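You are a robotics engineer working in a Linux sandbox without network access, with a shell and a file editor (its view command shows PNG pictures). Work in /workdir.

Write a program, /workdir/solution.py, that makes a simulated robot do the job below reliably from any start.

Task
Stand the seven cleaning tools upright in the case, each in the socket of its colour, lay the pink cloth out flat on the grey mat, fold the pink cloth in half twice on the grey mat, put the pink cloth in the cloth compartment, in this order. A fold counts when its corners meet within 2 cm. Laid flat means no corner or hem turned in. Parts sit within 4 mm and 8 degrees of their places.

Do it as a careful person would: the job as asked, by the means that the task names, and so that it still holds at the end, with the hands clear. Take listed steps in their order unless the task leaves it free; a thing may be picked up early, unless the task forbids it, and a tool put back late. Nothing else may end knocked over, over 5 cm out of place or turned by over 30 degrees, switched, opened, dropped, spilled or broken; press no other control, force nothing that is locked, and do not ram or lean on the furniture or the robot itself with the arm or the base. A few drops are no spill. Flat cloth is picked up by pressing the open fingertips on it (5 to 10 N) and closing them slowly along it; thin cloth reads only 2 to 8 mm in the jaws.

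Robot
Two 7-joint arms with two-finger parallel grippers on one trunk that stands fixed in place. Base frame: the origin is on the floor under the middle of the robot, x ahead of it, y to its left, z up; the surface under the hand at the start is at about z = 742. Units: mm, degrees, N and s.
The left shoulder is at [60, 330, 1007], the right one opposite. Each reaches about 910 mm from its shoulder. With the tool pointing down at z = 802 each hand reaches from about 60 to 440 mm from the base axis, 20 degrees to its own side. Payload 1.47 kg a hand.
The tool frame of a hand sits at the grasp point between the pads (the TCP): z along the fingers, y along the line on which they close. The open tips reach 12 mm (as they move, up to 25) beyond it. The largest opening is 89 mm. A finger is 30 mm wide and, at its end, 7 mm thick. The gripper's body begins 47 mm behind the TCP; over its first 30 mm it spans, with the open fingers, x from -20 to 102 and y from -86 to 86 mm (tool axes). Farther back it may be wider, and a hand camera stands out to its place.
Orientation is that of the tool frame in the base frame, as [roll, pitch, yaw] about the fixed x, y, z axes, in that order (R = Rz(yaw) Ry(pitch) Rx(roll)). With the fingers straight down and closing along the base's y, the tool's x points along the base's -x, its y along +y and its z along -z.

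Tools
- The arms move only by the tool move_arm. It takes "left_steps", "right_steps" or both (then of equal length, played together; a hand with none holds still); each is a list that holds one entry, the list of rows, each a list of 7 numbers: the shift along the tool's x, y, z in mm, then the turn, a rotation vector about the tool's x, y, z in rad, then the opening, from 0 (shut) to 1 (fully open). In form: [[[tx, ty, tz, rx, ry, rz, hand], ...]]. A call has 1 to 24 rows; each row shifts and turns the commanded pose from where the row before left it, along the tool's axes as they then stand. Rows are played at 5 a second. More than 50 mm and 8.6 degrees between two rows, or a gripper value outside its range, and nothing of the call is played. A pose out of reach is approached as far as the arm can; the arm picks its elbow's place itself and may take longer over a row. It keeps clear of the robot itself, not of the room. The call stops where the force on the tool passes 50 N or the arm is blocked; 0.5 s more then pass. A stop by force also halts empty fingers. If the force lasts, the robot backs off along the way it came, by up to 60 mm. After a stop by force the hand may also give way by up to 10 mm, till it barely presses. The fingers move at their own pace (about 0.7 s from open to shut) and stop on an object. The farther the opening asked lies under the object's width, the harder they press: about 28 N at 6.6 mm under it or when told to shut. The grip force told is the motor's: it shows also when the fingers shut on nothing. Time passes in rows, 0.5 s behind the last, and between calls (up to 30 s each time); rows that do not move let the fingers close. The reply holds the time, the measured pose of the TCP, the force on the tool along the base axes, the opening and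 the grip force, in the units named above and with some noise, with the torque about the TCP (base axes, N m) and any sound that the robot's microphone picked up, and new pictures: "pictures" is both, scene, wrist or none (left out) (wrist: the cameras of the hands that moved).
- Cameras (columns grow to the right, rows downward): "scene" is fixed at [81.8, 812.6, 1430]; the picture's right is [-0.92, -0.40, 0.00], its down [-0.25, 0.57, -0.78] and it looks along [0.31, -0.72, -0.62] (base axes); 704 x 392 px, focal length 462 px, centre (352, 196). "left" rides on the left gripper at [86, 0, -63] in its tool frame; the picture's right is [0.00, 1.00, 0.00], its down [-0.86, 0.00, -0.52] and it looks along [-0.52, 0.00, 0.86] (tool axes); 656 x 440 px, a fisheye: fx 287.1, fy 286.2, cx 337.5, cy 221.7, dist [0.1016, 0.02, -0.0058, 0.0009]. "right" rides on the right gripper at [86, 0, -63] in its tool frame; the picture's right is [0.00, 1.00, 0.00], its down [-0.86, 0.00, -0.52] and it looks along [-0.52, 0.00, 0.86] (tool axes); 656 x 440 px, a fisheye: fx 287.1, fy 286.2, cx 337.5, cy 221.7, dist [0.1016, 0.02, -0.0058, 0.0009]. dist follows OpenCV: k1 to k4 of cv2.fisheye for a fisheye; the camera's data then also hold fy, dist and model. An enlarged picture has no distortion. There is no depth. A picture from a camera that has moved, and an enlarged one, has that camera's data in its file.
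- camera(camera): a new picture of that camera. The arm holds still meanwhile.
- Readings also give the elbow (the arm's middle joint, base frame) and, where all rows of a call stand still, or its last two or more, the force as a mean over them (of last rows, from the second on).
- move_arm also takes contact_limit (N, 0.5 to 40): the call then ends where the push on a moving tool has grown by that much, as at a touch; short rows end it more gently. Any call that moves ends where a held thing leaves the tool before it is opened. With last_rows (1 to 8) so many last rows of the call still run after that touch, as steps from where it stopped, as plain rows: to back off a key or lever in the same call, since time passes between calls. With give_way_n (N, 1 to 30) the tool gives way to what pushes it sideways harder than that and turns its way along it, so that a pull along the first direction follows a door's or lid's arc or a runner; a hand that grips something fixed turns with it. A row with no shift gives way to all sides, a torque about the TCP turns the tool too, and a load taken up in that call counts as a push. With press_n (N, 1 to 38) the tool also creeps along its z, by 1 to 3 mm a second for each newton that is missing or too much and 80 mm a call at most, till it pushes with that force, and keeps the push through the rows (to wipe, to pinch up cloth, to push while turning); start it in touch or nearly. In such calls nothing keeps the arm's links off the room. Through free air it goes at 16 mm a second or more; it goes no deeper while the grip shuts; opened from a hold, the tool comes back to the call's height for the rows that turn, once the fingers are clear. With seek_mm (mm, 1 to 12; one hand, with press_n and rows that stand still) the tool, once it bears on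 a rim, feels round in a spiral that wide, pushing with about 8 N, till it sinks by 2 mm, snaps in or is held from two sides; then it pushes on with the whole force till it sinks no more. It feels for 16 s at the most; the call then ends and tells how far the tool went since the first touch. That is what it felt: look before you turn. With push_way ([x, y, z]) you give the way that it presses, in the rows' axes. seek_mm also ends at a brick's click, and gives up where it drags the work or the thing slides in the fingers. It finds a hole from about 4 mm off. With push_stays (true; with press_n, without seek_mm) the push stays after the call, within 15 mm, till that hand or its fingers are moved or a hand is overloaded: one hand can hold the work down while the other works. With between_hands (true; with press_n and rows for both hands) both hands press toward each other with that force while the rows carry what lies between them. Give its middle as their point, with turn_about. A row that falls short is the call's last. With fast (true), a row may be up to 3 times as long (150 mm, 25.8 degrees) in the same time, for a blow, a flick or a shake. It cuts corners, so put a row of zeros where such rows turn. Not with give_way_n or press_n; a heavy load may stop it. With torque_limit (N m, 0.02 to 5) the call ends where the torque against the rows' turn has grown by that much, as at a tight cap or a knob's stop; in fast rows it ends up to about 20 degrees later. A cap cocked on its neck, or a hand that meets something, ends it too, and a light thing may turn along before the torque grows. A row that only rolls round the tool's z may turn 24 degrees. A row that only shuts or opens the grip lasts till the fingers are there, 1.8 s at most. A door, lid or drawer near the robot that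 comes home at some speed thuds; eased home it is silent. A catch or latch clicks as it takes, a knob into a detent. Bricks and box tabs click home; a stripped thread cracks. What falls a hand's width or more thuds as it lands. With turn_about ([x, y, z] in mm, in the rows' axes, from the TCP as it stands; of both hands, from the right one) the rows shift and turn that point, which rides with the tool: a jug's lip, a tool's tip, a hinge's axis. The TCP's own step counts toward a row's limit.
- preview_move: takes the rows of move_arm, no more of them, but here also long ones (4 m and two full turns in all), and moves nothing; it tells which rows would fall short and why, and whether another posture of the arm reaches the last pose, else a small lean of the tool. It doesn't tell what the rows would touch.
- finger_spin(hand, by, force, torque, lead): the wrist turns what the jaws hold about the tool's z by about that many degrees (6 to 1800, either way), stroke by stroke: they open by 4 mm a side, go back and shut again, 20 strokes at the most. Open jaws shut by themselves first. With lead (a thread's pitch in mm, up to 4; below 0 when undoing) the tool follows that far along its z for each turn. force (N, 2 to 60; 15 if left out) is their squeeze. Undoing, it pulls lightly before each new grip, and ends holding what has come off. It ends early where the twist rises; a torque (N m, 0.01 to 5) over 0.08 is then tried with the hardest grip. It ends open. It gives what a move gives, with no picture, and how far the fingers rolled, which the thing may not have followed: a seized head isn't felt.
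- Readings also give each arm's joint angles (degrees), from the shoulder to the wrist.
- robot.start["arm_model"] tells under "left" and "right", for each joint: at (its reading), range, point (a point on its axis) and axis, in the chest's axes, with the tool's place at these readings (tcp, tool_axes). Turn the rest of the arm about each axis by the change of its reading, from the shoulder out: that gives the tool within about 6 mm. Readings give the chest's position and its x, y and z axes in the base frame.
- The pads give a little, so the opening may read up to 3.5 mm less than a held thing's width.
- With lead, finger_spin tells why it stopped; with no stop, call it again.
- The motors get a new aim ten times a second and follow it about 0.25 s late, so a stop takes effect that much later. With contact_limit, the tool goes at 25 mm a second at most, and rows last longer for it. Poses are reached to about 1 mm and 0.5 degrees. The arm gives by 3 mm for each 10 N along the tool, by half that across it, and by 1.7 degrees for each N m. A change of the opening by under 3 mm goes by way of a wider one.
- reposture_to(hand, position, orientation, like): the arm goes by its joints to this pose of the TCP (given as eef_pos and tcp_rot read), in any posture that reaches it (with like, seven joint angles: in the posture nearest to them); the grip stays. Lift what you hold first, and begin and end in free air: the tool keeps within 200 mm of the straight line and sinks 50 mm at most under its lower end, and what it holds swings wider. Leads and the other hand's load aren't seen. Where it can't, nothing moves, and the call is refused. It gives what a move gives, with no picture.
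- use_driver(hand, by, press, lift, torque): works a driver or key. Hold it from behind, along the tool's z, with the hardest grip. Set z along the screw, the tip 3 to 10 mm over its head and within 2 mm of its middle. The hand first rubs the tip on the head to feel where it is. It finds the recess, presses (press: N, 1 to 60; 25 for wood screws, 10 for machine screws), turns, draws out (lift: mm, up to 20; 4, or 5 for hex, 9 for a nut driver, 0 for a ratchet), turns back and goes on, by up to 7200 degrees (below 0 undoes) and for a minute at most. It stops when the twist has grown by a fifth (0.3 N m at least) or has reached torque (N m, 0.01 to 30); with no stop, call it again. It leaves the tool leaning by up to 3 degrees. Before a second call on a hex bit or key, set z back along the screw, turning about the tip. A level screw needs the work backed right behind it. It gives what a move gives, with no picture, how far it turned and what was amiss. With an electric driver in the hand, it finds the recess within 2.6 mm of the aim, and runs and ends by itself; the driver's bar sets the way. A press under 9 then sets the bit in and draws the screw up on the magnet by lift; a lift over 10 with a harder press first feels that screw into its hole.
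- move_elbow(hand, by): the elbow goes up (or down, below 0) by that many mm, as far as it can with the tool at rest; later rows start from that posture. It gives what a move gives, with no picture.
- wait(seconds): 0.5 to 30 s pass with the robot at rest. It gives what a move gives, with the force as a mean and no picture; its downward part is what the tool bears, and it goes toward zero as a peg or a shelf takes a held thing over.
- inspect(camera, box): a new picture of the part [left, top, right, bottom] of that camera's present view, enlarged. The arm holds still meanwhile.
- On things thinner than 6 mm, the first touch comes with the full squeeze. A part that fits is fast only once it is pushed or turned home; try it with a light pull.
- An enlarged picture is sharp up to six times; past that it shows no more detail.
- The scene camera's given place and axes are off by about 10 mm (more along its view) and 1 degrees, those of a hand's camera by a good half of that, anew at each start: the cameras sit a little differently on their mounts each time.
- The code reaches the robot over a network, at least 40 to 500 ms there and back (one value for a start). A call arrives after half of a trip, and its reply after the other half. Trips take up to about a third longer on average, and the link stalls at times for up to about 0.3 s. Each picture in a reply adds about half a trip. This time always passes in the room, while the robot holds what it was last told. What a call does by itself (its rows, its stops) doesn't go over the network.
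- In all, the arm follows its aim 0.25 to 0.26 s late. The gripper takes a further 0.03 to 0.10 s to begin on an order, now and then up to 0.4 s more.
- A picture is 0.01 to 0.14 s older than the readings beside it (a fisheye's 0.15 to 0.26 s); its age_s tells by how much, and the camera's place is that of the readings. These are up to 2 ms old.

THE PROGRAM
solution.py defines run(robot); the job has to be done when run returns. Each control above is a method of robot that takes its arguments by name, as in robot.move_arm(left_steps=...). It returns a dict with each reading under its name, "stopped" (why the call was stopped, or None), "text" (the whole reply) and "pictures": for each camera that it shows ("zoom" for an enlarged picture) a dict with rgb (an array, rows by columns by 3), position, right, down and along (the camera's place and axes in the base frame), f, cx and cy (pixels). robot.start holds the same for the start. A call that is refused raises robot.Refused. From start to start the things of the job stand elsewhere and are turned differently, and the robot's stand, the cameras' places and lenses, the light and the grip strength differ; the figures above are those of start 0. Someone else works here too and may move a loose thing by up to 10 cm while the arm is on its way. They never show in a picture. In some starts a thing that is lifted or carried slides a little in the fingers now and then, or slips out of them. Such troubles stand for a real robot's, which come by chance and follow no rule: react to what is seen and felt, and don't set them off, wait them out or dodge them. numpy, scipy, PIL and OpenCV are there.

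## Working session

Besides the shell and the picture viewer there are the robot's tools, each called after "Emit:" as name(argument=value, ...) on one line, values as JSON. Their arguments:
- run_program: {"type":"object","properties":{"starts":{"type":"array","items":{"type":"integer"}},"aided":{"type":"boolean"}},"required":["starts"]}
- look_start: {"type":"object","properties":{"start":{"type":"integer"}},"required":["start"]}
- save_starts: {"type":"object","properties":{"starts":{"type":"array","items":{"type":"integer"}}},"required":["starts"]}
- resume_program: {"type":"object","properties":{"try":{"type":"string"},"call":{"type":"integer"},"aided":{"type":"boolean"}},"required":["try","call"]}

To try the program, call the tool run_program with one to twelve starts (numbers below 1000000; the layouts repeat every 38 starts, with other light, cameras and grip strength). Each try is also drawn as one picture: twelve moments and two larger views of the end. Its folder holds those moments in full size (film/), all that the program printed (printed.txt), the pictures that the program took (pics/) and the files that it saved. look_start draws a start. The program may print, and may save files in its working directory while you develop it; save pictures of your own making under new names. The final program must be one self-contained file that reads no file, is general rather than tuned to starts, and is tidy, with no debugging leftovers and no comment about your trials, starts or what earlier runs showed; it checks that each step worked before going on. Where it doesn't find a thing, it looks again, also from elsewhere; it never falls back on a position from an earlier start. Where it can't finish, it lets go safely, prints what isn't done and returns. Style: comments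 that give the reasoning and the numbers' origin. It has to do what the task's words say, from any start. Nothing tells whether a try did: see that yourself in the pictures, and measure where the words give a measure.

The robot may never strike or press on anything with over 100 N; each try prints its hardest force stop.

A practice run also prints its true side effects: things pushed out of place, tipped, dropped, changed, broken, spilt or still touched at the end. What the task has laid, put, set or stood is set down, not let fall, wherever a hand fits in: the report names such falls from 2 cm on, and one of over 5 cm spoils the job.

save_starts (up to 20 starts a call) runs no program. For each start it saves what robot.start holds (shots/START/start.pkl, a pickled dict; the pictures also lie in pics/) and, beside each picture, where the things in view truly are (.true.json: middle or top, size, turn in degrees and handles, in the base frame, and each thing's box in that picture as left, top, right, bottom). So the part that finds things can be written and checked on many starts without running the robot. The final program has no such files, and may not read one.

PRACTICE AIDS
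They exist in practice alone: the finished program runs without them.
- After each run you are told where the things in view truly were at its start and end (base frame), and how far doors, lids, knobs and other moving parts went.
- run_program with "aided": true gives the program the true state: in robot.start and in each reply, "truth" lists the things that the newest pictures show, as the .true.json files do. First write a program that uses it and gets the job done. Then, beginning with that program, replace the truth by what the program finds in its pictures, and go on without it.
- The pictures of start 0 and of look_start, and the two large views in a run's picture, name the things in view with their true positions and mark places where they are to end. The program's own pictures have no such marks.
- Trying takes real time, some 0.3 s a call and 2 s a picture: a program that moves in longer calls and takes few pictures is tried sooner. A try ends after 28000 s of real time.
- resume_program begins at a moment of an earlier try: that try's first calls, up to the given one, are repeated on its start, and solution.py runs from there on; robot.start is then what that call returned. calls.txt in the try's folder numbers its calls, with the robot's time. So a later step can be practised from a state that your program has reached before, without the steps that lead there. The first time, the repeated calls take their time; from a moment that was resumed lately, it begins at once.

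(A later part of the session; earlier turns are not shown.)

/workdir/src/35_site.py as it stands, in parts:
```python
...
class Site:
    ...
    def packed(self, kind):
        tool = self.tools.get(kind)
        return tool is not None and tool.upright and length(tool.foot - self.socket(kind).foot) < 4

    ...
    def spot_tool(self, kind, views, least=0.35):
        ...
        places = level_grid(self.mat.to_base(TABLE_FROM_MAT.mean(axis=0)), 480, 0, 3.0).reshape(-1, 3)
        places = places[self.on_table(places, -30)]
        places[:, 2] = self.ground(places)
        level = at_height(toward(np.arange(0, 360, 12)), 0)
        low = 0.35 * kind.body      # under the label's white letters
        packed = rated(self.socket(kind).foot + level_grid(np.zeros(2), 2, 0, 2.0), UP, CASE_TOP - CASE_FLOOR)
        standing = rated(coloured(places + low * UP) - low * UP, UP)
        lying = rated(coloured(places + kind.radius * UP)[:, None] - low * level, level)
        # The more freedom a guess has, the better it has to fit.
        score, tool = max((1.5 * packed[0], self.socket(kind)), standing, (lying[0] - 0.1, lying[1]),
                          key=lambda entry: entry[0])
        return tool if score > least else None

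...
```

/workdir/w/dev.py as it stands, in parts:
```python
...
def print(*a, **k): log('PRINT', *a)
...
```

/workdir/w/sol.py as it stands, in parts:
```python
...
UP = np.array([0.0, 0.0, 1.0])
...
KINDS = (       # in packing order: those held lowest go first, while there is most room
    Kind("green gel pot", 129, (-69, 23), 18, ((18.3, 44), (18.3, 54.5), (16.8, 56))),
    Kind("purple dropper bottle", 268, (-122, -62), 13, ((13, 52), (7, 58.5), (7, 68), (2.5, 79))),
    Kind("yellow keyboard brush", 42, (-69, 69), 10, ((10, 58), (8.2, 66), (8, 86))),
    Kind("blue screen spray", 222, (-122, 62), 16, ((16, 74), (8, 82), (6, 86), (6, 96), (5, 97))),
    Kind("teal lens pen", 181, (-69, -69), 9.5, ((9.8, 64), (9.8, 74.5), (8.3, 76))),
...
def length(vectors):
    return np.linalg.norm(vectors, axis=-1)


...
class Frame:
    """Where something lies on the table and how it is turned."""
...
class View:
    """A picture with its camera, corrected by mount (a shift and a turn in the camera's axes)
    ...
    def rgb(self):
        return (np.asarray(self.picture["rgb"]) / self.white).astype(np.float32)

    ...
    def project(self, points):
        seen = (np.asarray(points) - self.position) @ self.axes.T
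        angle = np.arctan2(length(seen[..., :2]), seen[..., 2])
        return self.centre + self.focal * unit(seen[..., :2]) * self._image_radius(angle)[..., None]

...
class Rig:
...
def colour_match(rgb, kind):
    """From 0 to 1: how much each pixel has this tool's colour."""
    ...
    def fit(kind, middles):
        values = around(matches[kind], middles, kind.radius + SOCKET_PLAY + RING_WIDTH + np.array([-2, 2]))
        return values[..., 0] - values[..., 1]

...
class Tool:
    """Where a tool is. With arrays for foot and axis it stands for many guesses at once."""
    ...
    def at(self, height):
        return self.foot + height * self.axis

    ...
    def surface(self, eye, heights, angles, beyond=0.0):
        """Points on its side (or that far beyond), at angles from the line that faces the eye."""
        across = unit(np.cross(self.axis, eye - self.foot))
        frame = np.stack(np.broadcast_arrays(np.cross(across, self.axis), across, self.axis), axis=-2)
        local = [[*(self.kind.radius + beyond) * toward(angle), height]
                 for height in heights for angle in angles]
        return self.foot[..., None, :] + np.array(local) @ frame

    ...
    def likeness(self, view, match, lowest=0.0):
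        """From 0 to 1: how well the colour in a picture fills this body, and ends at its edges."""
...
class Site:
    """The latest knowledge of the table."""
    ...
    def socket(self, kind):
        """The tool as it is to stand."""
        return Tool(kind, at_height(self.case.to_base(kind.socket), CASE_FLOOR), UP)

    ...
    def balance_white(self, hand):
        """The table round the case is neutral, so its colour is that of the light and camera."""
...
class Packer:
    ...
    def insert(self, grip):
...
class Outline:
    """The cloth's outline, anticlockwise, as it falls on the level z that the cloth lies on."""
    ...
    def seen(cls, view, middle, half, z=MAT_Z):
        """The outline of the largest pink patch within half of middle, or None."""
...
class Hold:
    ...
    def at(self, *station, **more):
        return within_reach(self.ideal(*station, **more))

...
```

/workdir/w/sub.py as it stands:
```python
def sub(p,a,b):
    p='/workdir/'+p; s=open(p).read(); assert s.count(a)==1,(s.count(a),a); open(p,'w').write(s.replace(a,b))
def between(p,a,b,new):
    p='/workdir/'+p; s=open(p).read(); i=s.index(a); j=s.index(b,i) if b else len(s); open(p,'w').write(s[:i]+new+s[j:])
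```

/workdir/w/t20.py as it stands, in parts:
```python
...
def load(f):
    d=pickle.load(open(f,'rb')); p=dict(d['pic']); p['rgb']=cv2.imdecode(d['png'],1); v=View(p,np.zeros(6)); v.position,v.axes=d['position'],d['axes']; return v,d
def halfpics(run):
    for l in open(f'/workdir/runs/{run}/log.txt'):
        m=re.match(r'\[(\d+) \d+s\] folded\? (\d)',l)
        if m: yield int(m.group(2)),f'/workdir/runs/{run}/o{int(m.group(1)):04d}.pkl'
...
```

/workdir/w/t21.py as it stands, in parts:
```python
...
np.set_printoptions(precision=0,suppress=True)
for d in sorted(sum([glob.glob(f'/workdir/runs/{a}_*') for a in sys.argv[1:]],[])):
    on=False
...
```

```bash
cd /workdir; grep -E 'mount|  case' runs/086_start48/log.txt | cut -c1-200 | sed -n '1,4p;20p'; sed -n '/^class View/,/^class Hand/p' src/20_rig.py src/10_base.py | head -50; sed -n '/^def colour_match/,/^def /p' src/30_find.py; sed -n '/def balance_white/,/def survey/p' src/35_site.py; ls runs/086_start48/pics/*.png | sed 's#.*/##; s/.png//' | tr '\n' ' ' | cut -c1-1700
```

```text
[0 0s] mount [-2.86, -1.46, 6.99, -0.27, -0.26, -0.46] [682.2 276.7] -106.95 err [0.09, 0.09, 0.1, 0.08, 0.12] [7, 7, 7, 7, 7]
[0 0s] mount [-2.49, 3.83, -11.25, 0.14, 0.27, -0.04] [682.2 277.8] -107.32 err [0.1, 0.09, 0.06, 0.09] [7, 7, 7, 7]
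[0 0s]   case True 7 [682.4 276.5] -106.94
[0 0s]   case True 4 [681.6 276.5] -106.95
class View:
    """A picture with its camera, corrected by mount (a shift and a turn in the camera's axes)
    and by white (the colour in which it shows a neutral surface)."""

    def __init__(self, picture, mount, white=1.0):
        self.picture, self.white = picture, white
        given = np.array([picture["right"], picture["down"], picture["along"]])
        self.position = picture["position"] + mount[:3] @ given
        self.axes = Rotation.from_rotvec(mount[3:] @ given, degrees=True).apply(given)
        self.focal = np.array([picture["f"], picture.get("fy", picture["f"])])
        self.centre = np.array([picture["cx"], picture["cy"]]) - 0.75       # as array indices
        self.size = np.array(picture["rgb"].shape[1::-1])

    @cached_property
    def rgb(self):
        return (np.asarray(self.picture["rgb"]) / self.white).astype(np.float32)

    def _image_radius(self, angle):
        if self.picture.get("model") != "fisheye":
            return np.tan(np.minimum(angle, 1.5))
        return angle * np.polyval([*self.picture["dist"][::-1], 1.0], angle ** 2)

    def project(self, points):
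        seen = (np.asarray(points) - self.position) @ self.axes.T
        angle = np.arctan2(length(seen[..., :2]), seen[..., 2])
        return self.centre + self.focal * unit(seen[..., :2]) * self._image_radius(angle)[..., None]

    def on_level(self, pixels, z):
        """Where the rays of these pixels meet the level z."""
        offset = (pixels - self.centre) / self.focal
        angles = np.linspace(0, 1.5, 1500)
        angle = np.interp(length(offset), self._image_radius(angles), angles)[..., None]
        rays = np.concatenate([unit(offset) * np.sin(angle), np.cos(angle)], axis=-1) @ self.axes
        return self.position + rays * (z - self.position[2]) / rays[..., 2:]

    def shows(self, points):
        pixels = self.project(points)
        return np.all((pixels >= 0) & (pixels <= self.size - 1), axis=-1)

    def sample(self, image, points):
        """A one-channel image's values where these points appear (0 outside the picture)."""
        pixels = self.project(points)
        return map_coordinates(image, [pixels[..., 1], pixels[..., 0]], order=1)

    def resample(self, image, grid):
        """The image as it falls on a grid of points, such as that of level_grid."""
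        pixels = self.project(grid).astype(np.float32)
        return cv2.remap(image, pixels[..., 0], pixels[..., 1], cv2.INTER_LINEAR)


def colour_match(rgb, kind):
    """From 0 to 1: how much each pixel has this tool's colour."""
    hue, saturation, value = cv2.split(cv2.cvtColor(rgb / 255, cv2.COLOR_RGB2HSV))
    off = wrap(hue - kind.hue)
    # A hue belongs to the nearest of the tools' and the cloth's, up to 25 degrees away.
    others = wrap(np.array([k.hue for k in KINDS if k is not kind] + [CLOTH_HUE]) - kind.hue)
    room = np.minimum(min(25, others[others > 0].min() / 2) - off,
                      off - max(-25, others[others < 0].max() / 2))
    # The bluish mat and warm shadows reach a saturation of 0.3, other greys half of that.
    # In the dark, hue means nothing.
    grey = 0.27 if kind.hue < 60 or 200 < kind.hue < 240 else 0.15
    return (np.clip(0.5 + room / 6, 0, 1) * np.clip((saturation - grey) / 0.12, 0, 1)
            * np.clip((saturation * value - 0.03) / 0.04, 0, 1)).astype(np.float32)


def spot_case(view):
    def balance_white(self, hand):
        """The table round the case is neutral, so its colour is that of the light and camera."""
        view = hand.look()
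        points = at_height(self.case.middle + 230 * toward(np.arange(0, 360, 2)), TABLE_Z)
        colours = np.stack([view.sample(channel, points) for channel in cv2.split(view.picture["rgb"])], axis=1)
        colours = colours[view.shows(points) & (colours.max(axis=1) < 250)].astype(float)
        if len(colours) > 10:
            light = colours[colours.min(axis=1) >= np.median(colours.min(axis=1))]
            hand.white = np.clip(np.median(light / light.mean(axis=1, keepdims=True), axis=0), 0.85, 1.15)

    def calibrate(self, hand, views, doubt):
        """The given camera poses are off by more than the sockets' play. Seen from several
        sides and distances, the rings fix both the camera's true mount and the case."""
        sightings = []
        for distance, slant, twist in views:
            field = socket_field(self.case)
            self.rig.move(hand.to(hand.view_pose(field.mean(axis=0), distance, slant, twist, above=8)))
            self.rig.settle()
            if not sightings:
                self.balance_white(hand)
            view = hand.look_closely(field)
            rings = ring_middles(view, self.case)
            if len(rings) >= 3:
                sightings.append((view.picture, list(rings), view.project(at_height(list(rings.values()), CASE_TOP))))
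        if len(sightings) < len(views) - 1:
            raise Setback("the rings were not seen well enough to calibrate")
        mount, case, errors = fit_mount(sightings, self.case, doubt)
        if errors.max() > 2:
            raise Setback("the views of the rings disagree")
        hand.mount = mount
        return case

    def survey(self):
000_left 000_right 000_scene 006_left 010_left 011_zoom 015_zoom 019_zoom 023_zoom 028_zoom 033_right 034_zoom 038_zoom 042_zoom 046_zoom 050_right 055_zoom 058_left 062_left 067_left 070_left 075_left 076_zoom 086_zoom 087_zoom 100_left 101_zoom 110_zoom 111_zoom 123_left 124_zoom 134_zoom 135_zoom 147_left 148_zoom 157_zoom 158_zoom 170_left 171_zoom 180_zoom 181_zoom 192_left 193_zoom 202_zoom 203_zoom 214_left 215_zoom 224_zoom 225_zoom 238_zoom 241_left 245_left 248_left 251_left 254_left 258_left 261_left 265_left 268_left 273_left 274_zoom 285_zoom 288_left 291_left 294_left 297_left 301_left 304_left 307_left 311_left 314_left 319_left 320_zoom 328_zoom 329_zoom 340_zoom 343_left 346_left 349_left 352_left 356_left 359_left 362_left 365_left 368_left 373_left 374_zoom 384_zoom 387_left 391_left 394_left 397_left 400_left 403_left 406_left 410_left 413_left 417_left 418_zoom 429_zoom 432_left 435_left 438_left 441_left 444_left 447_left 451_left 454_left 457_left 461_left 462_zoom 473_zoom 476_left 479_left 482_left 485_left 488_left 491_left 495_left 498_left 501_left 505_left 506_zoom 511_zoom 514_left 517_left 521_left 524_left 527_left 530_left 533_left 536_left 539_left 544_left 545_zoom 555_zoom 558_left 561_left 564_left 567_left 572_right 573_zoom 576_right 577_zoom 580_zoom 583_zoom 587_zoom 591_right 604_zoom 624_left 625_zoom 646_right 647_zoom 653_right 663_right 664_zoom 670_right 681_right 682_zoom 688_right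 698_scene 
```

```bash
cd /workdir; cat > w/t22.py <<'E'
import sys,re,json,cv2,numpy as np
sys.path.insert(0,'/workdir/w')
import sol
from sol import *
sol.log=lambda *a:None
def view(run,name,mount,white=1.0):
    p=json.load(open(f'/workdir/runs/{run}/pics/{name}.json')); p={k:(np.array(v) if isinstance(v,list) else v) for k,v in p.items()}
    p['rgb']=cv2.imread(f'/workdir/runs/{run}/pics/{name}.png')[...,::-1]; return View(p,np.array(mount),white)
if __name__=='__main__':
    run='086_start48'; m=[-2.86, -1.46, 6.99, -0.27, -0.26, -0.46]
    print(json.load(open(f'/workdir/runs/{run}/pics/241_left.json')).keys())
    s=Site.__new__(Site); s.case=Frame(np.array([681.6,276.5]),-106.95); s.mat=Frame(np.array([560.,-105]),0)
    class H: 
        def look(s): return view(run,'010_left',m)
    h=H(); s.balance_white(h); print(h.white)
    V=[view(run,f'{n}_left',m,h.white) for n in (241,245,248,251,254,258,261,265,268)]; k=KINDS[1]; ims=[]
    for v in V:
        M=colour_match(v.rgb,k); a=s.socket(k); b=Tool(k,np.array([649.1,414.3,770]),UP)
        print(round(float(a.likeness(v,M,24)),2),round(float(b.likeness(v,M)),2))
        c=v.project(a.at(40)); im=[cv2.resize(cv2.getRectSubPix(np.ascontiguousarray(x).astype('u1'),(70,70),tuple(map(float,c))),None,fx=3,fy=3) for x in (v.rgb[...,::-1].clip(0,255),np.dstack([M*255]*3))]
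        for p in v.project(a.surface(v.position,np.linspace(29,47,6),(-45,0,45))): cv2.circle(im[1],tuple(((p-c)*3+105).astype(int).tolist()),1,(0,0,255),-1)
        ims.append(np.vstack(im))
    cv2.imwrite('/workdir/w/a.png',np.hstack(ims[:6]+ims[7:]))
E
python3 w/t22.py
```

```text
dict_keys(['position', 'right', 'down', 'along', 'f', 'cx', 'cy', 'fy', 'dist', 'model', 'age_s'])
[1.04182959 0.992747   0.96505425]
0.17 0.0
0.18 0.69
0.38 0.66
0.34 0.19
0.0 0.01
0.1 0.36
0.0 0.41
0.09 0.13
0.0 0.24
```

View /workdir/w/a.png

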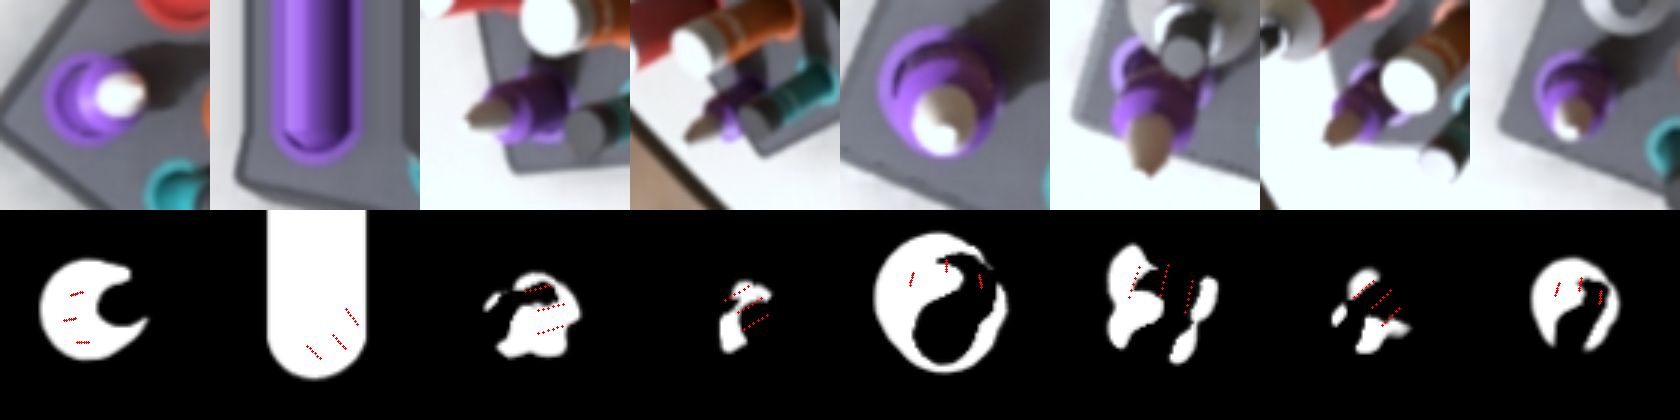

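```bash
cd /workdir; python3 - <<'E'
import sys; sys.path.insert(0,'/workdir/w')
from sub import sub
sub('src/35_site.py','''        # The more freedom a guess has, the better it has to fit.
        score, tool = max((1.5 * packed[0], self.socket(kind)), standing, (lying[0] - 0.1, lying[1]),
                          key=lambda entry: entry[0])''','''        # The more freedom a guess has, the better it has to fit. Little shows of a packed tool,
        # so it also counts that this one has been felt to go in.
        score, tool = max((1.5 * packed[0] + 0.33 * self.packed(kind), self.socket(kind)),
                          standing, (lying[0] - 0.1, lying[1]), key=lambda entry: entry[0])
        if self.packed(kind) and length((tool.at(low) - self.socket(kind).foot)[:2]) < 25:
            tool = self.socket(kind)''')
E
grep -B12 -A3 'PRINT' runs/086_start70/log.txt | cut -c7-420 | head -24; grep -B5 -A1 'PRINT' runs/086_start95/log.txt | cut -c7-200 | head; grep -n -i 'stop\|force' runs/086_start70/calls.txt | head -3; for r in 077_start74 081_start51; do grep -B3 'passed its limit' runs/$r/log.txt | cut -c1-260 | head -5; done; sed -n '/^class Hand/,$p' src/20_rig.py
```

```text
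   refit orange swab tube [8.1 6.5 0. ] [442.4 560.6 752. ]LYING[-0.7 -0.7  0. ]
     fit [-1.5 -0.4 -3. ] 0.62 0.9
   refit orange swab tube [-2.9  0.9  0. ] [383.2 501.5 752. ]LYING[0.7 0.7 0. ]
 way [113.3 121.2] [434.3 554.1 752. ]LYING[-0.7 -0.7  0. ]
     fit [-1.2  0.3 -3. ] 0.52 0.99
   refit orange swab tube [ 0.2 -1.   0. ] [434.5 553.1 752. ]LYING[-0.7 -0.7  0. ]
     fit [-1.7 -0.1 -3. ] 0.6 1.0
   refit orange swab tube [-3.   1.1  0. ] [383.1 501.8 752. ]LYING[0.7 0.7 0. ]
 way [165.  181.6] [434.3 554.1 752. ]LYING[-0.7 -0.7  0. ]
 grip orange swab tube l 62
     fit [-2.2 -0.4 -3.2] 0.56 0.62
   refit orange swab tube [-0.8 -1.8  0. ] [433.5 552.3 752. ]LYING[-0.7 -0.7  0. ]
 PRINT Setback: stopped in row 21 (left hand): the force on the tool passed its limit at 50 N (the readings are from after the stop); the commanded pose is now the measured one
   case True 7 [592.8 320.2] 93.41
   spot green gel pot 4 [573.9 249.9 746. ]
   spot purple dropper bottle 4 [661.9 202.1 746. ]
   spot orange swab tube 4 [343.  497.7 740. ]
   spot red air duster 4 [427.  338.7 740. ]
 grip teal lens pen l 10
     fit [-3.7 -3.4] 0.67 0.97
   refit teal lens pen [-3.7 -3.4  0. ] [486.2 533.2 740. ]
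 PRINT Setback: stopped in row 13 (left hand): the held thing left the tool; the commanded pose is now the measured one
   case True 7 [654.8 349.2] 116.83
[346 515s]   . e_arm 12 {'press_n': 8.0} 18r R [ 550.6 -157.5  770.5] F[-0.7  1.9  6.7] M[ 8 -6  3] rot[12.2  0.3] g2.8/4 J[ 39  24 -19 126  34  23 -55]  
[347 517s]   . e_arm 4  3r R [ 550.  -158.9  796.5] F[-1.2  0.5  0.1] g2.8/4 J[ 41  21 -22 126  30  26 -51]  
[347 517s] pinched r 2.8 corner [-29.   -9.8  19.3]
[348 518s]   . e_arm 24  3r R [ 562.8 -145.9  874.8] F[-0.7  0.4 -0.7] g2.8/4 J[ 44  14 -26 121  19  38 -42]  stopped in row 5 (right hand): the force on the tool passed its limit at 50 N (the readings are from after the
[348 518s] PRINT Setback: stopped in row 5 (right hand): the force on the tool passed its limit at 50 N (the readings are from after the stop); the commanded pose is now the measured one
[335 542s]   . e_arm 4  2r L [499.4 -84.2 785.6] F[-0.4  0.  -0.6] g0.0/21 J[ 47  35  -6 102  19  38 -62] R [286.3 -83.3 785.1] F[ 0.6 -0.6  0.3] g0.0/23 J[ 26  -7  24 162 -16  17 -26]  
[336 544s]   . e_arm 2  2r L [499.6 -84.1 773.1] F[ 0.5 -0.4  0.5] g0.0/21 J[ 47  36  -6 102  18  37 -62] R [284.9 -83.1 774.6] F[ 0.3 -0.4 -0.3] g0.0/23 J[ 23  -4  25 162 -22  14 -21]  
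[337 546s]   . e_arm 8 {'press_n': 5.0} 6r L [499.8 -84.7 769.7] F[-2.7  2.5  6. ] M[ -4 -11  -5] rot[ 9.7 -0.1] g0.0/21 J[ 47  37  -6 102  18  36 -62] R [285.9 -82.5 768.4] F[-0.4 -0.2  0.2] M[-2 -2  3] rot[ 1.  10.3] g0.0/23 J[ 22  -2  25 162 -27  14 -17]  
[338 547s]   . e_arm 11 {'press_n': 5.0} 3r L [500.6 -78.7 770. ] F[-0.9  0.7  0.4] M[ 3 -2  4] rot[10.1 -0.2] g0.0/21 J[ 46  36  -6 103  19  36 -63] R [285.5 -72.5 767.9] F[-2.5 -0.4  5.6] M[11 -7  3] rot[ 1.  10.3] g0.0/23 J[ 22   0  26 160 -28  14 -15]  sto
[338 547s] PRINT Setback: stopped in row 4 (right hand): the force on the tool passed its limit at 50 N (the readings are from after the stop); the commanded pose is now the measured one
class Hand:
    """One arm with its gripper and camera."""

    def __init__(self, rig, name, side):
        self.rig, self.name, self.side = rig, name, side
        self.shoulder = np.array([60.0, 330.0 * side, 1007.0])
        self.asked_gap = OPEN
        self.mount, self.white = np.zeros(6), np.ones(3)
        view = View(rig.robot.start["pictures"][name], self.mount)
        self.camera_at = self.pose.to_local(view.position)
        self.camera_axes = view.axes @ self.pose.axes

    def reading(self, name):
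        return self.rig.reply[f"{self.name}_{name}"]

    @property
    def gap(self):
        return self.reading("finger_gap")

    @property
    def pose(self):
        tcp = np.array(self.reading("eef_pos"), float)
        axes = Rotation.from_euler("xyz", self.reading("tcp_rot"), degrees=True).as_matrix()
        # The last joint tells how far the wrist is wound up from the arm's own direction.
        wound = self.heading(tcp) + self.side * self.reading("joint angles")[6]
        return Pose.with_axes(tcp, axes, wound)

    @property
    def tip(self):
        return self.pose.to_base(TIP)

    @property
    def rest_pose(self):
        """High, near and on its own side: out of the other hand's way and view."""
        return Pose(np.array([360.0, 500.0 * self.side, 1030.0]), 25.0 * self.side)

    def heading(self, point):
        return bearing(point[:2] - self.shoulder[:2])

    def reaches(self, pose, spare=0.0):
        back = pose.to_local(self.shoulder) + WRIST_BACK * UP
        span = np.hypot(back[2], length(back[:2]) - WRIST_ASIDE)
        wound = abs(wrap(pose.yaw - self.heading(pose.tcp)))
        # With the hand in line with the forearm the wrist would have to flip, so keep it bent.
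        # The raised elbow makes the forearm up to 62 degrees steeper than the arm as a whole.
        bend = (np.degrees(np.arctan2(length(back[:2]) - WRIST_ASIDE, -back[2]))
                - np.interp(span, [200, 400, 600, 650], [62, 55, 28, 10]))
        clear = length((pose.to_base(-120 * UP) - self.shoulder)[:2]) >= NEAREST
        return ARM_FOLDED <= span <= ARM_LENGTH - spare and wound <= WRIST_TURN and bend >= 12 and clear

    def to(self, pose=None, gap=None, stride=STRIDE, rows=1):
        """One leg of a move. Those of the two hands are played together when joined by |."""
        return {self: (pose, gap, stride, rows)}

    def tip_pose(self, point, yaw, lean=(0.0, 0.0)):
        """The fingertips at point, with a lean as near to this one as the arm allows."""
        for extra in sorted(range(-45, 91, 3), key=abs):
            pose = Pose.putting(TIP, point, yaw, lean + extra * toward(self.heading(point)))
            if self.reaches(pose):
                return pose
        raise Setback(f"the {self.name} hand can't reach {np.round(point)}")

    def raised(self, pose, by):
        """That pose higher up, leaning out further if the arm needs it."""
        return self.tip_pose(pose.to_base(TIP) + by * UP, pose.yaw, pose.lean)

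    def view_pose(self, target, distance, slant=0.0, twist=0.0, above=14.0, aside=0.0):
        """A pose whose camera sees target from that distance, from slant degrees off the
        vertical on the shoulder's side (or as near to that as the arm gets) and aside to the right.
        The target shows above the picture's middle, since the fingers fill the lower part."""
        heading = self.heading(target)
        sight = np.array([0, -np.sin(np.radians(above)), np.cos(np.radians(above))]) @ self.camera_axes
        upright = Pose(target, heading + twist).axes @ sight
        own_lean = np.degrees(np.arccos(-upright[2])) * unit(upright[:2])
        for further, angle in itertools.product((0, 50, 100, 150, 200),
                                                sorted(range(-36, 57, 4), key=lambda a: abs(a - slant))):
            pose = Pose.putting(self.camera_at + (distance + further) * sight, target, heading + twist,
                                angle * toward(heading) + aside * toward(heading + 90) - own_lean)
            if self.reaches(pose, spare=10):
                return pose
        raise Setback(f"the {self.name} hand can't get a view of {np.round(target)}")

    def look(self):
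        return View(self.rig.robot.camera(camera=self.name)["pictures"][self.name], self.mount, self.white)

    def look_closely(self, points):
        """An enlarged picture that takes in these points, as far as they are in view."""
        pose = self.pose
        right, down, along = self.camera_axes @ pose.axes.T
        whole = View(dict(self.rig.robot.start["pictures"][self.name], right=right, down=down,
                          along=along, position=pose.to_base(self.camera_at)), self.mount)
        pixels = whole.project(points).reshape(-1, 2)
        low = np.clip(pixels.min(axis=0) - 4, 0, whole.size - 40)
        high = np.clip(pixels.max(axis=0) + 4, low + 39, whole.size - 1)
        reply = self.rig.robot.inspect(camera=self.name, box=[int(v) for v in (*low, *high)])
        return View(reply["pictures"]["zoom"], self.mount, self.white)


class Rig:
    """Turns poses into the robot's rows and keeps its latest readings."""

    def __init__(self, robot):
        self.robot = robot
        self.reply = robot.start
        self.left, self.right = self.hands = Hand(self, "left", 1), Hand(self, "right", -1)

    def other(self, hand):
        return self.right if hand is self.left else self.left

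    def _rows(self, legs):
        """Rows for each hand that takes part, and the pose that each row ends in."""
        hands = [hand for hand in self.hands if any(hand in leg for leg in legs)]
        states = {hand: [np.r_[hand.pose.tcp, hand.pose.yaw, hand.pose.lean, hand.asked_gap]]
                  for hand in hands}
        for leg in legs:
            ends = {hand: states[hand][-1].copy() for hand in hands}
            count = 1
            for hand, (pose, gap, stride, rows) in leg.items():
                if pose is not None:
                    ends[hand][:6] = *pose.tcp, wrap(pose.yaw, hand.heading(pose.tcp)), *pose.lean
                if gap is not None:
                    ends[hand][6] = gap
                change = ends[hand] - states[hand][-1]
                count = max(count, rows, length(change[:3]) / stride,
                            (abs(change[3]) + length(change[4:6])) / SWING)
            for hand in hands:
                states[hand] += list(np.linspace(states[hand][-1], ends[hand], int(np.ceil(count)) + 1)[1:])
        rows, poses = {}, {}
        for hand in hands:
            path = [Pose(state[:3], state[3], state[4:6]) for state in states[hand]]
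            rows[hand] = [np.r_[a.to_local(b.tcp), Rotation.from_matrix(a.axes.T @ b.axes).as_rotvec(),
                                np.clip(state[6] / OPEN, 0, 1)].round(6).tolist()
                          for a, b, state in zip(path, path[1:], states[hand][1:])]
            poses[hand] = path[1:]
        return rows, poses

    def _raise_elbows(self, legs):
        """Move by move an elbow sags outward. Reaching out from there would wind the shoulder
        up to its stop, so the elbow is raised before a long move."""
        for hand in self.hands:
            goals = [leg[hand][0] for leg in legs if hand in leg and leg[hand][0]]
            lift, roll = np.radians(hand.reading("joint angles")[1:3])
            sag = np.degrees(np.arcsin(abs(np.sin(lift) * np.sin(roll))))
            wound_up = lift < 0 and np.cos(roll) < 0
            if sag > 20 and not wound_up and any(length(goal.tcp - hand.pose.tcp) > 100 for goal in goals):
                self.reply = self.robot.move_elbow(hand=hand.name, by=200)

    def move(self, *legs, **options):
        """Plays the legs. Returns whether a touch (contact_limit) ended them early; any other
        early end is a Setback."""
        if not options:
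            self._raise_elbows(legs)
        rows, poses = self._rows(legs)
        count = len(next(iter(rows.values())))
        # Rows go on from the commanded pose, which a loaded arm misses by up to 1 mm per N.
        leeway = {hand: 15 + length(np.array(hand.reading("force"))) for hand in rows}
        for first in range(0, count, ROWS_PER_CALL):
            last = min(first + ROWS_PER_CALL, count)
            steps = {f"{hand.name}_steps": [rows[hand][first:last]] for hand in rows}
            self.reply = self.robot.move_arm(**steps, **options)
            stopped = self.reply["stopped"]
            if stopped and ("as much as was asked" in stopped or "seek_mm" in options):
                return True
            if stopped:
                raise (Slipped if "left the tool" in stopped else Setback)(stopped)
            for hand in rows:
                # A row out of reach ends a call without a stop. Pressing moves the hand too.
                if "press_n" not in options and length(hand.pose.tcp - poses[hand][last - 1].tcp) > leeway[hand]:
                    raise FellShort(f"the {hand.name} arm fell short")
                hand.asked_gap = rows[hand][last - 1][6] * OPEN
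        return False

    def settle(self):
        """The arm lags by 0.25 s and a picture is as old again, so wait before measuring."""
        self.reply = self.robot.wait(seconds=0.5)

    def rest(self, hand):
        """Takes an empty hand up and aside, and undoes any twist that its arm has gathered."""
        pose = hand.rest_pose
        if hand.pose.tcp[2] < 940:
            with suppress(FellShort):       # the other arm may be overhead
                self.move(hand.to(hand.raised(hand.pose, 950 - hand.pose.tcp[2])))
        twist = np.abs(np.subtract(hand.reading("joint angles"), EASY_POSTURE))[[0, 2, 4, 6]]
        if np.any(twist > [120, 90, 70, 130]):
            angles = Rotation.from_matrix(pose.axes).as_euler("xyz", degrees=True)
            self.reply = self.robot.reposture_to(hand=hand.name, position=pose.tcp.tolist(),
                                                 orientation=angles.tolist(), like=EASY_POSTURE)
        if length(hand.pose.tcp - pose.tcp) > 20 or hand.asked_gap < OPEN - 1:
            self.move(hand.to(pose, OPEN))
```

```bash
cd /workdir; grep -A40 'PRINT' runs/086_start70/log.txt | grep -E 'orange|PRINT' | cut -c7-120 | head -12; sed -n '/^def hand_points/,/def look_down/p' src/35_site.py; cat w/t17.py; ls runs/086_start70/film | head -20; sed -n '/class Fake/,/^def dry/p' w/t8.py | head -40
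```

```text
 PRINT Setback: stopped in row 21 (left hand): the force on the tool passed its limit at 50 N (the readings are fr
   spot orange swab tube 4 [388.  514.6 752. ]LYING[0.8 0.6 0. ]
   refit orange swab tube [-1.1 -3.1  0. ] [386.9 511.5 752. ]LYING[0.7 0.7 0. ]
   refit orange swab tube [ 3.2 10.4  0. ] [449.5 567.3 752. ]LYING[-0.7 -0.7  0. ]
   refit orange swab tube [-1.1 -2.8  0. ] [386.9 511.8 752. ]LYING[0.7 0.7 0. ]
   refit orange swab tube [ 3.1 10.7  0. ] [449.4 567.6 752. ]LYING[-0.7 -0.7  0. ]
   refit orange swab tube [-1.1 -2.9  0. ] [386.9 511.7 752. ]LYING[0.7 0.7 0. ]
   refit orange swab tube [ 3.6 10.3  0. ] [449.8 567.2 752. ]LYING[-0.8 -0.7  0. ]
 grip orange swab tube l 62
   refit orange swab tube [-2.8 -3.3  0. ] [385.2 511.3 752. ]LYING[0.7 0.7 0. ]
   spot orange swab tube 4 [411.4 532.4 740. ]
 grip orange swab tube l 0
def hand_points(hand, gap):
    """Points on the outside of the hand, in the tool's axes, from boxes round its parts."""
    pad, end, knuckle = gap / 2, finger_reach(gap), 52 + 0.38 * gap
    finger = [(-15, 15, pad, pad + 7, end - 15, end), (-15, 15, pad, pad + 13, end - 52, end - 15),
              (-9, 9, pad, pad + 23, end - 52, end - 28), (-10, 10, pad, (pad + 23 + knuckle) / 2, end - 60, end - 45),
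              (-10, 10, pad, knuckle, end - 85, end - 58)]
    boxes = [(box, 5) for box in finger] + [((a, b, -d, -c, e, f), 5) for a, b, c, d, e, f in finger]
    x, y, z = hand.camera_at
    boxes += [((-27, 27, -52, 52, -90, -47), 9), ((-56, 45, -50, 50, -290, -75), 20),
              ((x - 14, x + 28, y - 15, y + 15, z - 34, z + 10), 9), ((30, x, -6, 6, -115, z - 15), 12)]
    points = []
    for box, pitch in boxes:
        low, high = np.array(box[::2], float), np.array(box[1::2], float)
        lines = [np.linspace(a, b, int((b - a) / pitch) + 2) for a, b in zip(low, high)]
        solid = np.stack(np.meshgrid(*lines), axis=-1).reshape(-1, 3)
        points.append(solid[np.any((solid == low) | (solid == high), axis=1)])
    return np.concatenate(points)


class Site:
    """The latest knowledge of the table."""

    def __init__(self, rig):
        self.rig = rig
        self.case = self.mat = None
        self.tools = {}

    def socket(self, kind):
        """The tool as it is to stand."""
        return Tool(kind, at_height(self.case.to_base(kind.socket), CASE_FLOOR), UP)

    def packed(self, kind):
        tool = self.tools.get(kind)
        return tool is not None and tool.upright and length(tool.foot - self.socket(kind).foot) < 4

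    def on_table(self, points, margin=0.0):
        local = self.mat.to_local(points)
        return np.all((local > TABLE_FROM_MAT[0] + margin) & (local < TABLE_FROM_MAT[1] - margin), axis=-1)

    def ground(self, points):
        """The height of what a thing would rest on at these places."""
        def within(local, size):
            return np.all(np.abs(local) < size / 2, axis=-1)

        in_case = self.case.to_local(points)
        return np.select([within(in_case - COMPARTMENT_AT, COMPARTMENT_SIZE), within(in_case, CASE_SIZE),
                          within(self.mat.to_local(points), MAT_SIZE)], [CASE_FLOOR, CASE_TOP, MAT_Z], TABLE_Z)

    def case_distance(self, points):
        local = self.case.to_local(points)
        hollow = np.abs(local - COMPARTMENT_AT).max(axis=1) - COMPARTMENT_SIZE / 2
        solid = outside(*(np.abs(local) - CASE_SIZE / 2).T, points[:, 2] - CASE_TOP)
        return np.maximum(solid, np.minimum(-hollow, points[:, 2] - CASE_FLOOR))

    def fixed_clearance(self, points):
        """The least distance of these points from the table, the wall and the case."""
        wall = TABLE_FROM_MAT[1, 0] - self.mat.to_local(points)[:, 0].max()
        return min(points[:, 2].min() - TABLE_Z, wall, self.case_distance(points).min())

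    def tool_clearance(self, points, ignore=None):
        return min((tool.distance(points).min() for tool in self.tools.values() if tool.kind is not ignore),
                   default=np.inf)

    def clearance(self, points):
        return min(self.fixed_clearance(points), self.tool_clearance(points))

    def travel(self, hand, goal, gap=None, load=()):
        """Up, across and down, high enough to pass everything by 15 mm, also with the points
        of a load. The way across curves round the shoulder, where the arm can't go."""
        start = hand.pose
        points = np.concatenate([hand_points(hand, max(hand.gap, gap or 0)), start.to_local(np.reshape(load, (-1, 3)))])
        for height in min(start.tcp[2], goal.tcp[2]) + np.arange(0, 190, 10):
            ends = [[hand.heading(pose.tcp), length((pose.tcp - hand.shoulder)[:2]), max(pose.tcp[2], height),
                     wrap(pose.yaw, hand.heading(pose.tcp)), *pose.lean] for pose in (start, goal)]
            path = [hand.raised(Pose(at_height(hand.shoulder[:2] + radius * toward(heading), z), yaw, np.array(lean)), 0)
                    for heading, radius, z, yaw, *lean in np.linspace(*ends, 31)]
            if all(self.clearance(pose.to_base(points)) > 15 for pose in path):
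                break
        self.rig.move(hand.to(path[0], stride=25))
        self.rig.move(*(hand.to(pose, gap) for pose in path[10::10]), hand.to(goal, stride=30))

    def look_down(self, hand, place, distance=400, slant=0):
from t4 import *
import builtins
for s in (32,19,36):
    site=fake(s); T=truth(s); p=Packer(site)
    for k in KINDS:
        t=T[k.name]
        if t.get('tilt',0)>80:
            ax={32:[-.035,1,0],19:[0.02,1,0],36:[.857,.515,0]}[s]; ax=unit(np.array(ax)); site.tools[k]=tool=Tool(k,np.array(t['centre'])-k.height/2*ax,ax)
    p.take=lambda g,pose:(builtins.print(s,'take',g.hand.name,g.tilt,g.height,pose.yaw,pose.lean),p.loads.__setitem__(g.hand,(tool,g.hand.pose)))
    p.set_down=lambda h,pose:builtins.print('  down',pose.tcp,pose.yaw)
    try: p.stand_up(tool)
    except Setback as e: builtins.print(s,e)
00_0s.png
01_53s.png
02_103s.png
03_147s.png
04_230s.png
05_360s.png
06_560s.png
07_735s.png
08_916s.png
09_1071s.png
10_1318s.png
11_1476s.png
```

```bash
cd /workdir; grep -E ' way |grip|PRINT|inserted' runs/086_start70/log.txt | cut -c7-100 | head -32 | tr '\n' ';'; ls runs/086_start70/pics/*.png | sed 's#.*/##; s/.png//' | tr '\n' ' ' | cut -c150-900; sed -n '/def right_way_round/,/def check_neigh/p' src/35_site.py
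```

```text
 grip green gel pot l 0; inserted green gel pot [ 0.4 -0.4  1.1]; grip purple dropper bottle l 0; inserted purple dropper bottle [ 0.5 -0.4  1. ]; grip yellow keyboard brush l 0; inserted yellow keyboard brush [-0.5 -0.7  0.1]; grip blue screen spray l 0; inserted blue screen spray [0.7 0.4 0.4]; grip teal lens pen l 0; inserted teal lens pen [-0.4 -0.   0.9]; way [67.1 59.2] [486.8 126.3 752. ]LYING[0.1 1.  0. ]; way [134.8 119. ] [486.8 126.3 752. ]LYING[0.1 1.  0. ]; way [203.6 175.3] [486.8 126.3 752. ]LYING[0.1 1.  0. ]; grip orange swab tube l 90; way [55.1 59.6] [434.3 554.1 752. ]LYING[-0.7 -0.7  0. ]; way [113.3 121.2] [434.3 554.1 752. ]LYING[-0.7 -0.7  0. ]; way [165.  181.6] [434.3 554.1 752. ]LYING[-0.7 -0.7  0. ]; grip orange swab tube l 62; PRINT Setback: stopped in row 21 (left hand): the force on the tool passed its limit at 50 N ; way [59.8 56. ] [388.  514.6 752. ]LYING[0.8 0.6 0. ]; way [121.  114.4] [388.  514.6 752. ]LYING[0.8 0.6 0. ]; way [180.7 168.3] [388.  514.6 752. ]LYING[0.8 0.6 0. ]; grip orange swab tube l 62; grip orange swab tube l 0; inserted orange swab tube [1.2 1.8 2. ]; grip red air duster l 0; inserted red air duster [-0.7  0.1  0.4];53_zoom 056_left 060_left 063_left 067_left 072_left 073_zoom 083_zoom 084_zoom 097_left 098_zoom 107_zoom 108_zoom 120_left 121_zoom 130_zoom 131_zoom 143_left 144_zoom 153_zoom 154_zoom 165_left 166_zoom 176_zoom 177_zoom 187_zoom 190_zoom 194_zoom 199_left 200_zoom 216_zoom 220_left 223_left 226_left 229_left 233_zoom 236_zoom 239_zoom 244_left 245_zoom 265_zoom 268_left 271_left 274_left 277_left 281_zoom 284_zoom 287_zoom 291_left 292_zoom 309_zoom 312_left 315_left 318_left 321_left 326_left 327_zoom 335_zoom 336_zoom 347_left 348_zoom 356_zoom 357_zoom 369_zoom 372_left 375_left 379_left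 382_left 386_right 387_zoom 390_right 391_zoom 394_zoom 397_zoom 402_zoom 407_right 420_zoom 439_left 440_zoom 462_right 463_zoom 466_right 467_zoom 
    def right_way_round(self, tool):
        """Only the edges of its neutral top tell which way a fallen tool points. A shadow or
        a highlight may blur them in one view, so three are taken."""
        hand, guesses, contrasts = self.rig.left, [tool, tool.reversed], np.zeros(2)
        self.rig.rest(self.rig.right)
        for slant, aside in ((25, 0), (0, 20), (0, -20)):
            self.rig.move(hand.to(hand.view_pose(tool.at(tool.kind.body / 2), 290, slant, aside=aside), OPEN))
            self.rig.settle()
            view = hand.look_closely(tool.hull(45))
            fits = [refit_tool(view, guess) or guess for guess in guesses]
            contrasts += [fit.contrast for fit in fits]
            log('way', contrasts * 100, terr(tool))
        return fits[np.argmax(contrasts)]

    def check_neighbours(self, view, tool):
```

```bash
cd /workdir; P=runs/086_start70/pics; python3 w/mont.py 4 360 $P/220_left.png $P/233_zoom.png $P/244_left.png $P/268_left.png $P/281_zoom.png $P/291_left.png $P/327_zoom.png runs/086_start70/film/04_230s.png; sed -n '218,240p' runs/086_start70/calls.txt | tr '\n' ';'
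```

```text
218 300.2 s move_arm;219 301.2 s move_arm;220 305.8 s move_arm;221 309.3 s move_arm;222 310.7 s move_arm;223 312.1 s move_arm;224 314.0 s move_arm;225 315.7 s move_arm;226 318.4 s move_arm;227 321.2 s move_arm;228 322.3 s wait;229 322.4 s inspect;230 325.5 s move_arm;231 326.5 s wait;232 326.7 s camera;233 328.8 s move_arm;234 329.9 s wait;235 329.9 s camera;236 331.3 s move_arm;237 332.4 s wait;238 332.4 s camera;239 333.9 s move_arm;240 335.0 s wait;
```

View /workdir/w/a.png

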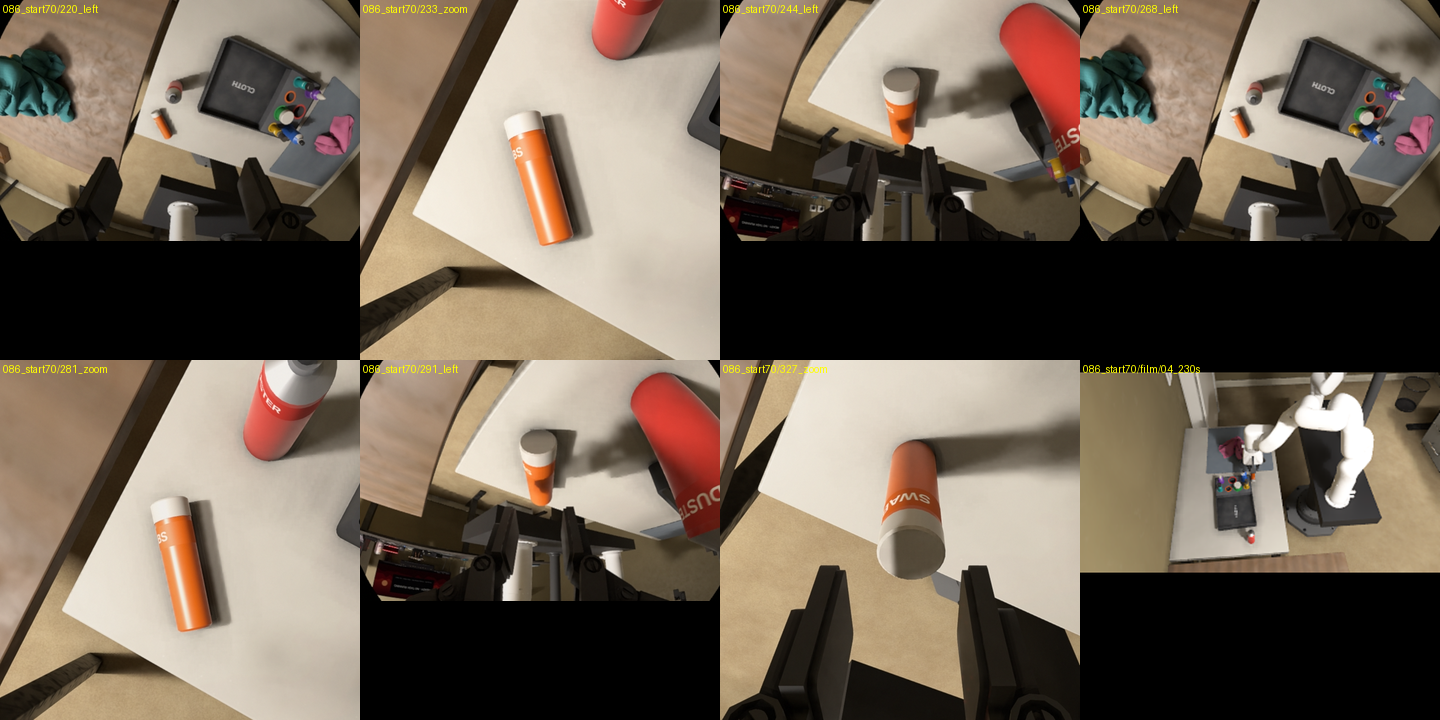

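```bash
cd /workdir; cat > w/t23.py <<'E'
from t20 import *
import glob
np.set_printoptions(precision=0,suppress=True,linewidth=200)
for d in sorted(sum([glob.glob(f'/workdir/runs/{a}_*') for a in sys.argv[1:]],[])):
    r=d.split('/')[-1]
    for n,f in halfpics(r):
        if n!=1: continue
        v,p=load(f); o=Outline.seen(v,p['middle'],p['half']); C=p['truth']; P=o.points
        s=np.sign(C[:,0].mean()-o.middle[0]); x=s*P[:,0]; edge=np.median(x[(x>x.max()-30)]); x=edge-x
        rows=[P[np.abs(x-a)<3,1] for a in (15,30,50,70,90,110)]
        L=np.array([q.max() for q in rows]); R=np.array([q.min() for q in rows])
        pr=[(a-b) if a[2]>=b[2] else (b-a) for a,b in itertools.combinations(C[np.argsort(-C[:,1])],2) if length(a-b)<120]
        print(r.replace('start',''),L-L[-1],R[-1]-R,'len %.0f %.0f'%((L-R)[:2].max(),(L-R)[-1]),*pr)
E
cd w; python3 t23.py 077 081 | sed 's/\.//g' | tr -s ' '
```

```text
077_40 [ 2 1 0 0 -0 0] [-3 -3 -1 -2 -4 0] len 276 278 [ 1 -2 2] [1 2 2]
077_41 [ 1 1 0 -0 -1 0] [-2 1 1 3 -1 0] len 279 277 [ 0 -5 2] [11 -3 4]
077_43 [3 2 1 0 0 0] [-5 -5 -1 -5 -5 0] len 274 276 [3 3 0] [5 3 9]
077_55 [-1 1 0 -0 -0 0] [-8 -6 -8 -8 -5 0] len 274 280 [17 -6 10] [-2 2 2]
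077_58 [-1 -1 -2 -2 -2 0] [-7 -6 -5 -7 -5 0] len 281 289 [-2 0 7] [-5 -2 3]
077_60 [-1 -1 -1 -1 -0 0] [-5 -6 -3 -2 -4 0] len 274 280 [0 3 5] [3 4 4]
077_71 [2 2 1 0 0 0] [ 1 0 1 -0 0 0] len 275 272 [3 4 1] [-3 1 17]
077_74 [6 5 3 2 1 0] [5 3 4 2 0 0] len 286 276 [4 8 0] [-11 -15 7]
081_38 [4 3 2 1 1 0] [-4 -3 -7 -5 -4 0] len 276 276 [ 3 -9 11] [ 2 -6 6]
081_39 [ 1 0 -0 -1 -1 0] [-1 4 3 3 0 0] len 277 272 [ 2 -1 2] [3 1 5]
081_42 [-1 0 1 1 1 0] [-5 -6 -6 -8 -5 0] len 276 282 [-3 -1 6] [ 5 6 10]
081_44 [5 4 2 2 1 0] [-4 -3 0 -0 -1 0] len 277 276 [9 7 0] [1 5 9]
081_46 [3 3 0 0 0 0] [ 0 -2 -4 -2 0 0] len 276 273 [3 2 4] [9 8 1]
081_51 [ 0 0 -0 -0 -0 0] [-5 -4 -5 -7 -4 0] len 278 282 [0 9 2] [-12 8 16]
081_55 [-2 1 0 0 -0 0] [-20 -16 -15 -15 -8 0] len 274 289 [24 2 13] [-1 4 6]
081_60 [ 0 -0 -0 -1 -2 0] [-7 -8 -1 -2 -3 0] len 274 280 [0 6 5] [1 6 6]
081_73 [5 4 3 1 0 0] [-2 3 5 3 -1 0] len 280 272 [ 4 -7 2] [-13 -1 1]
```

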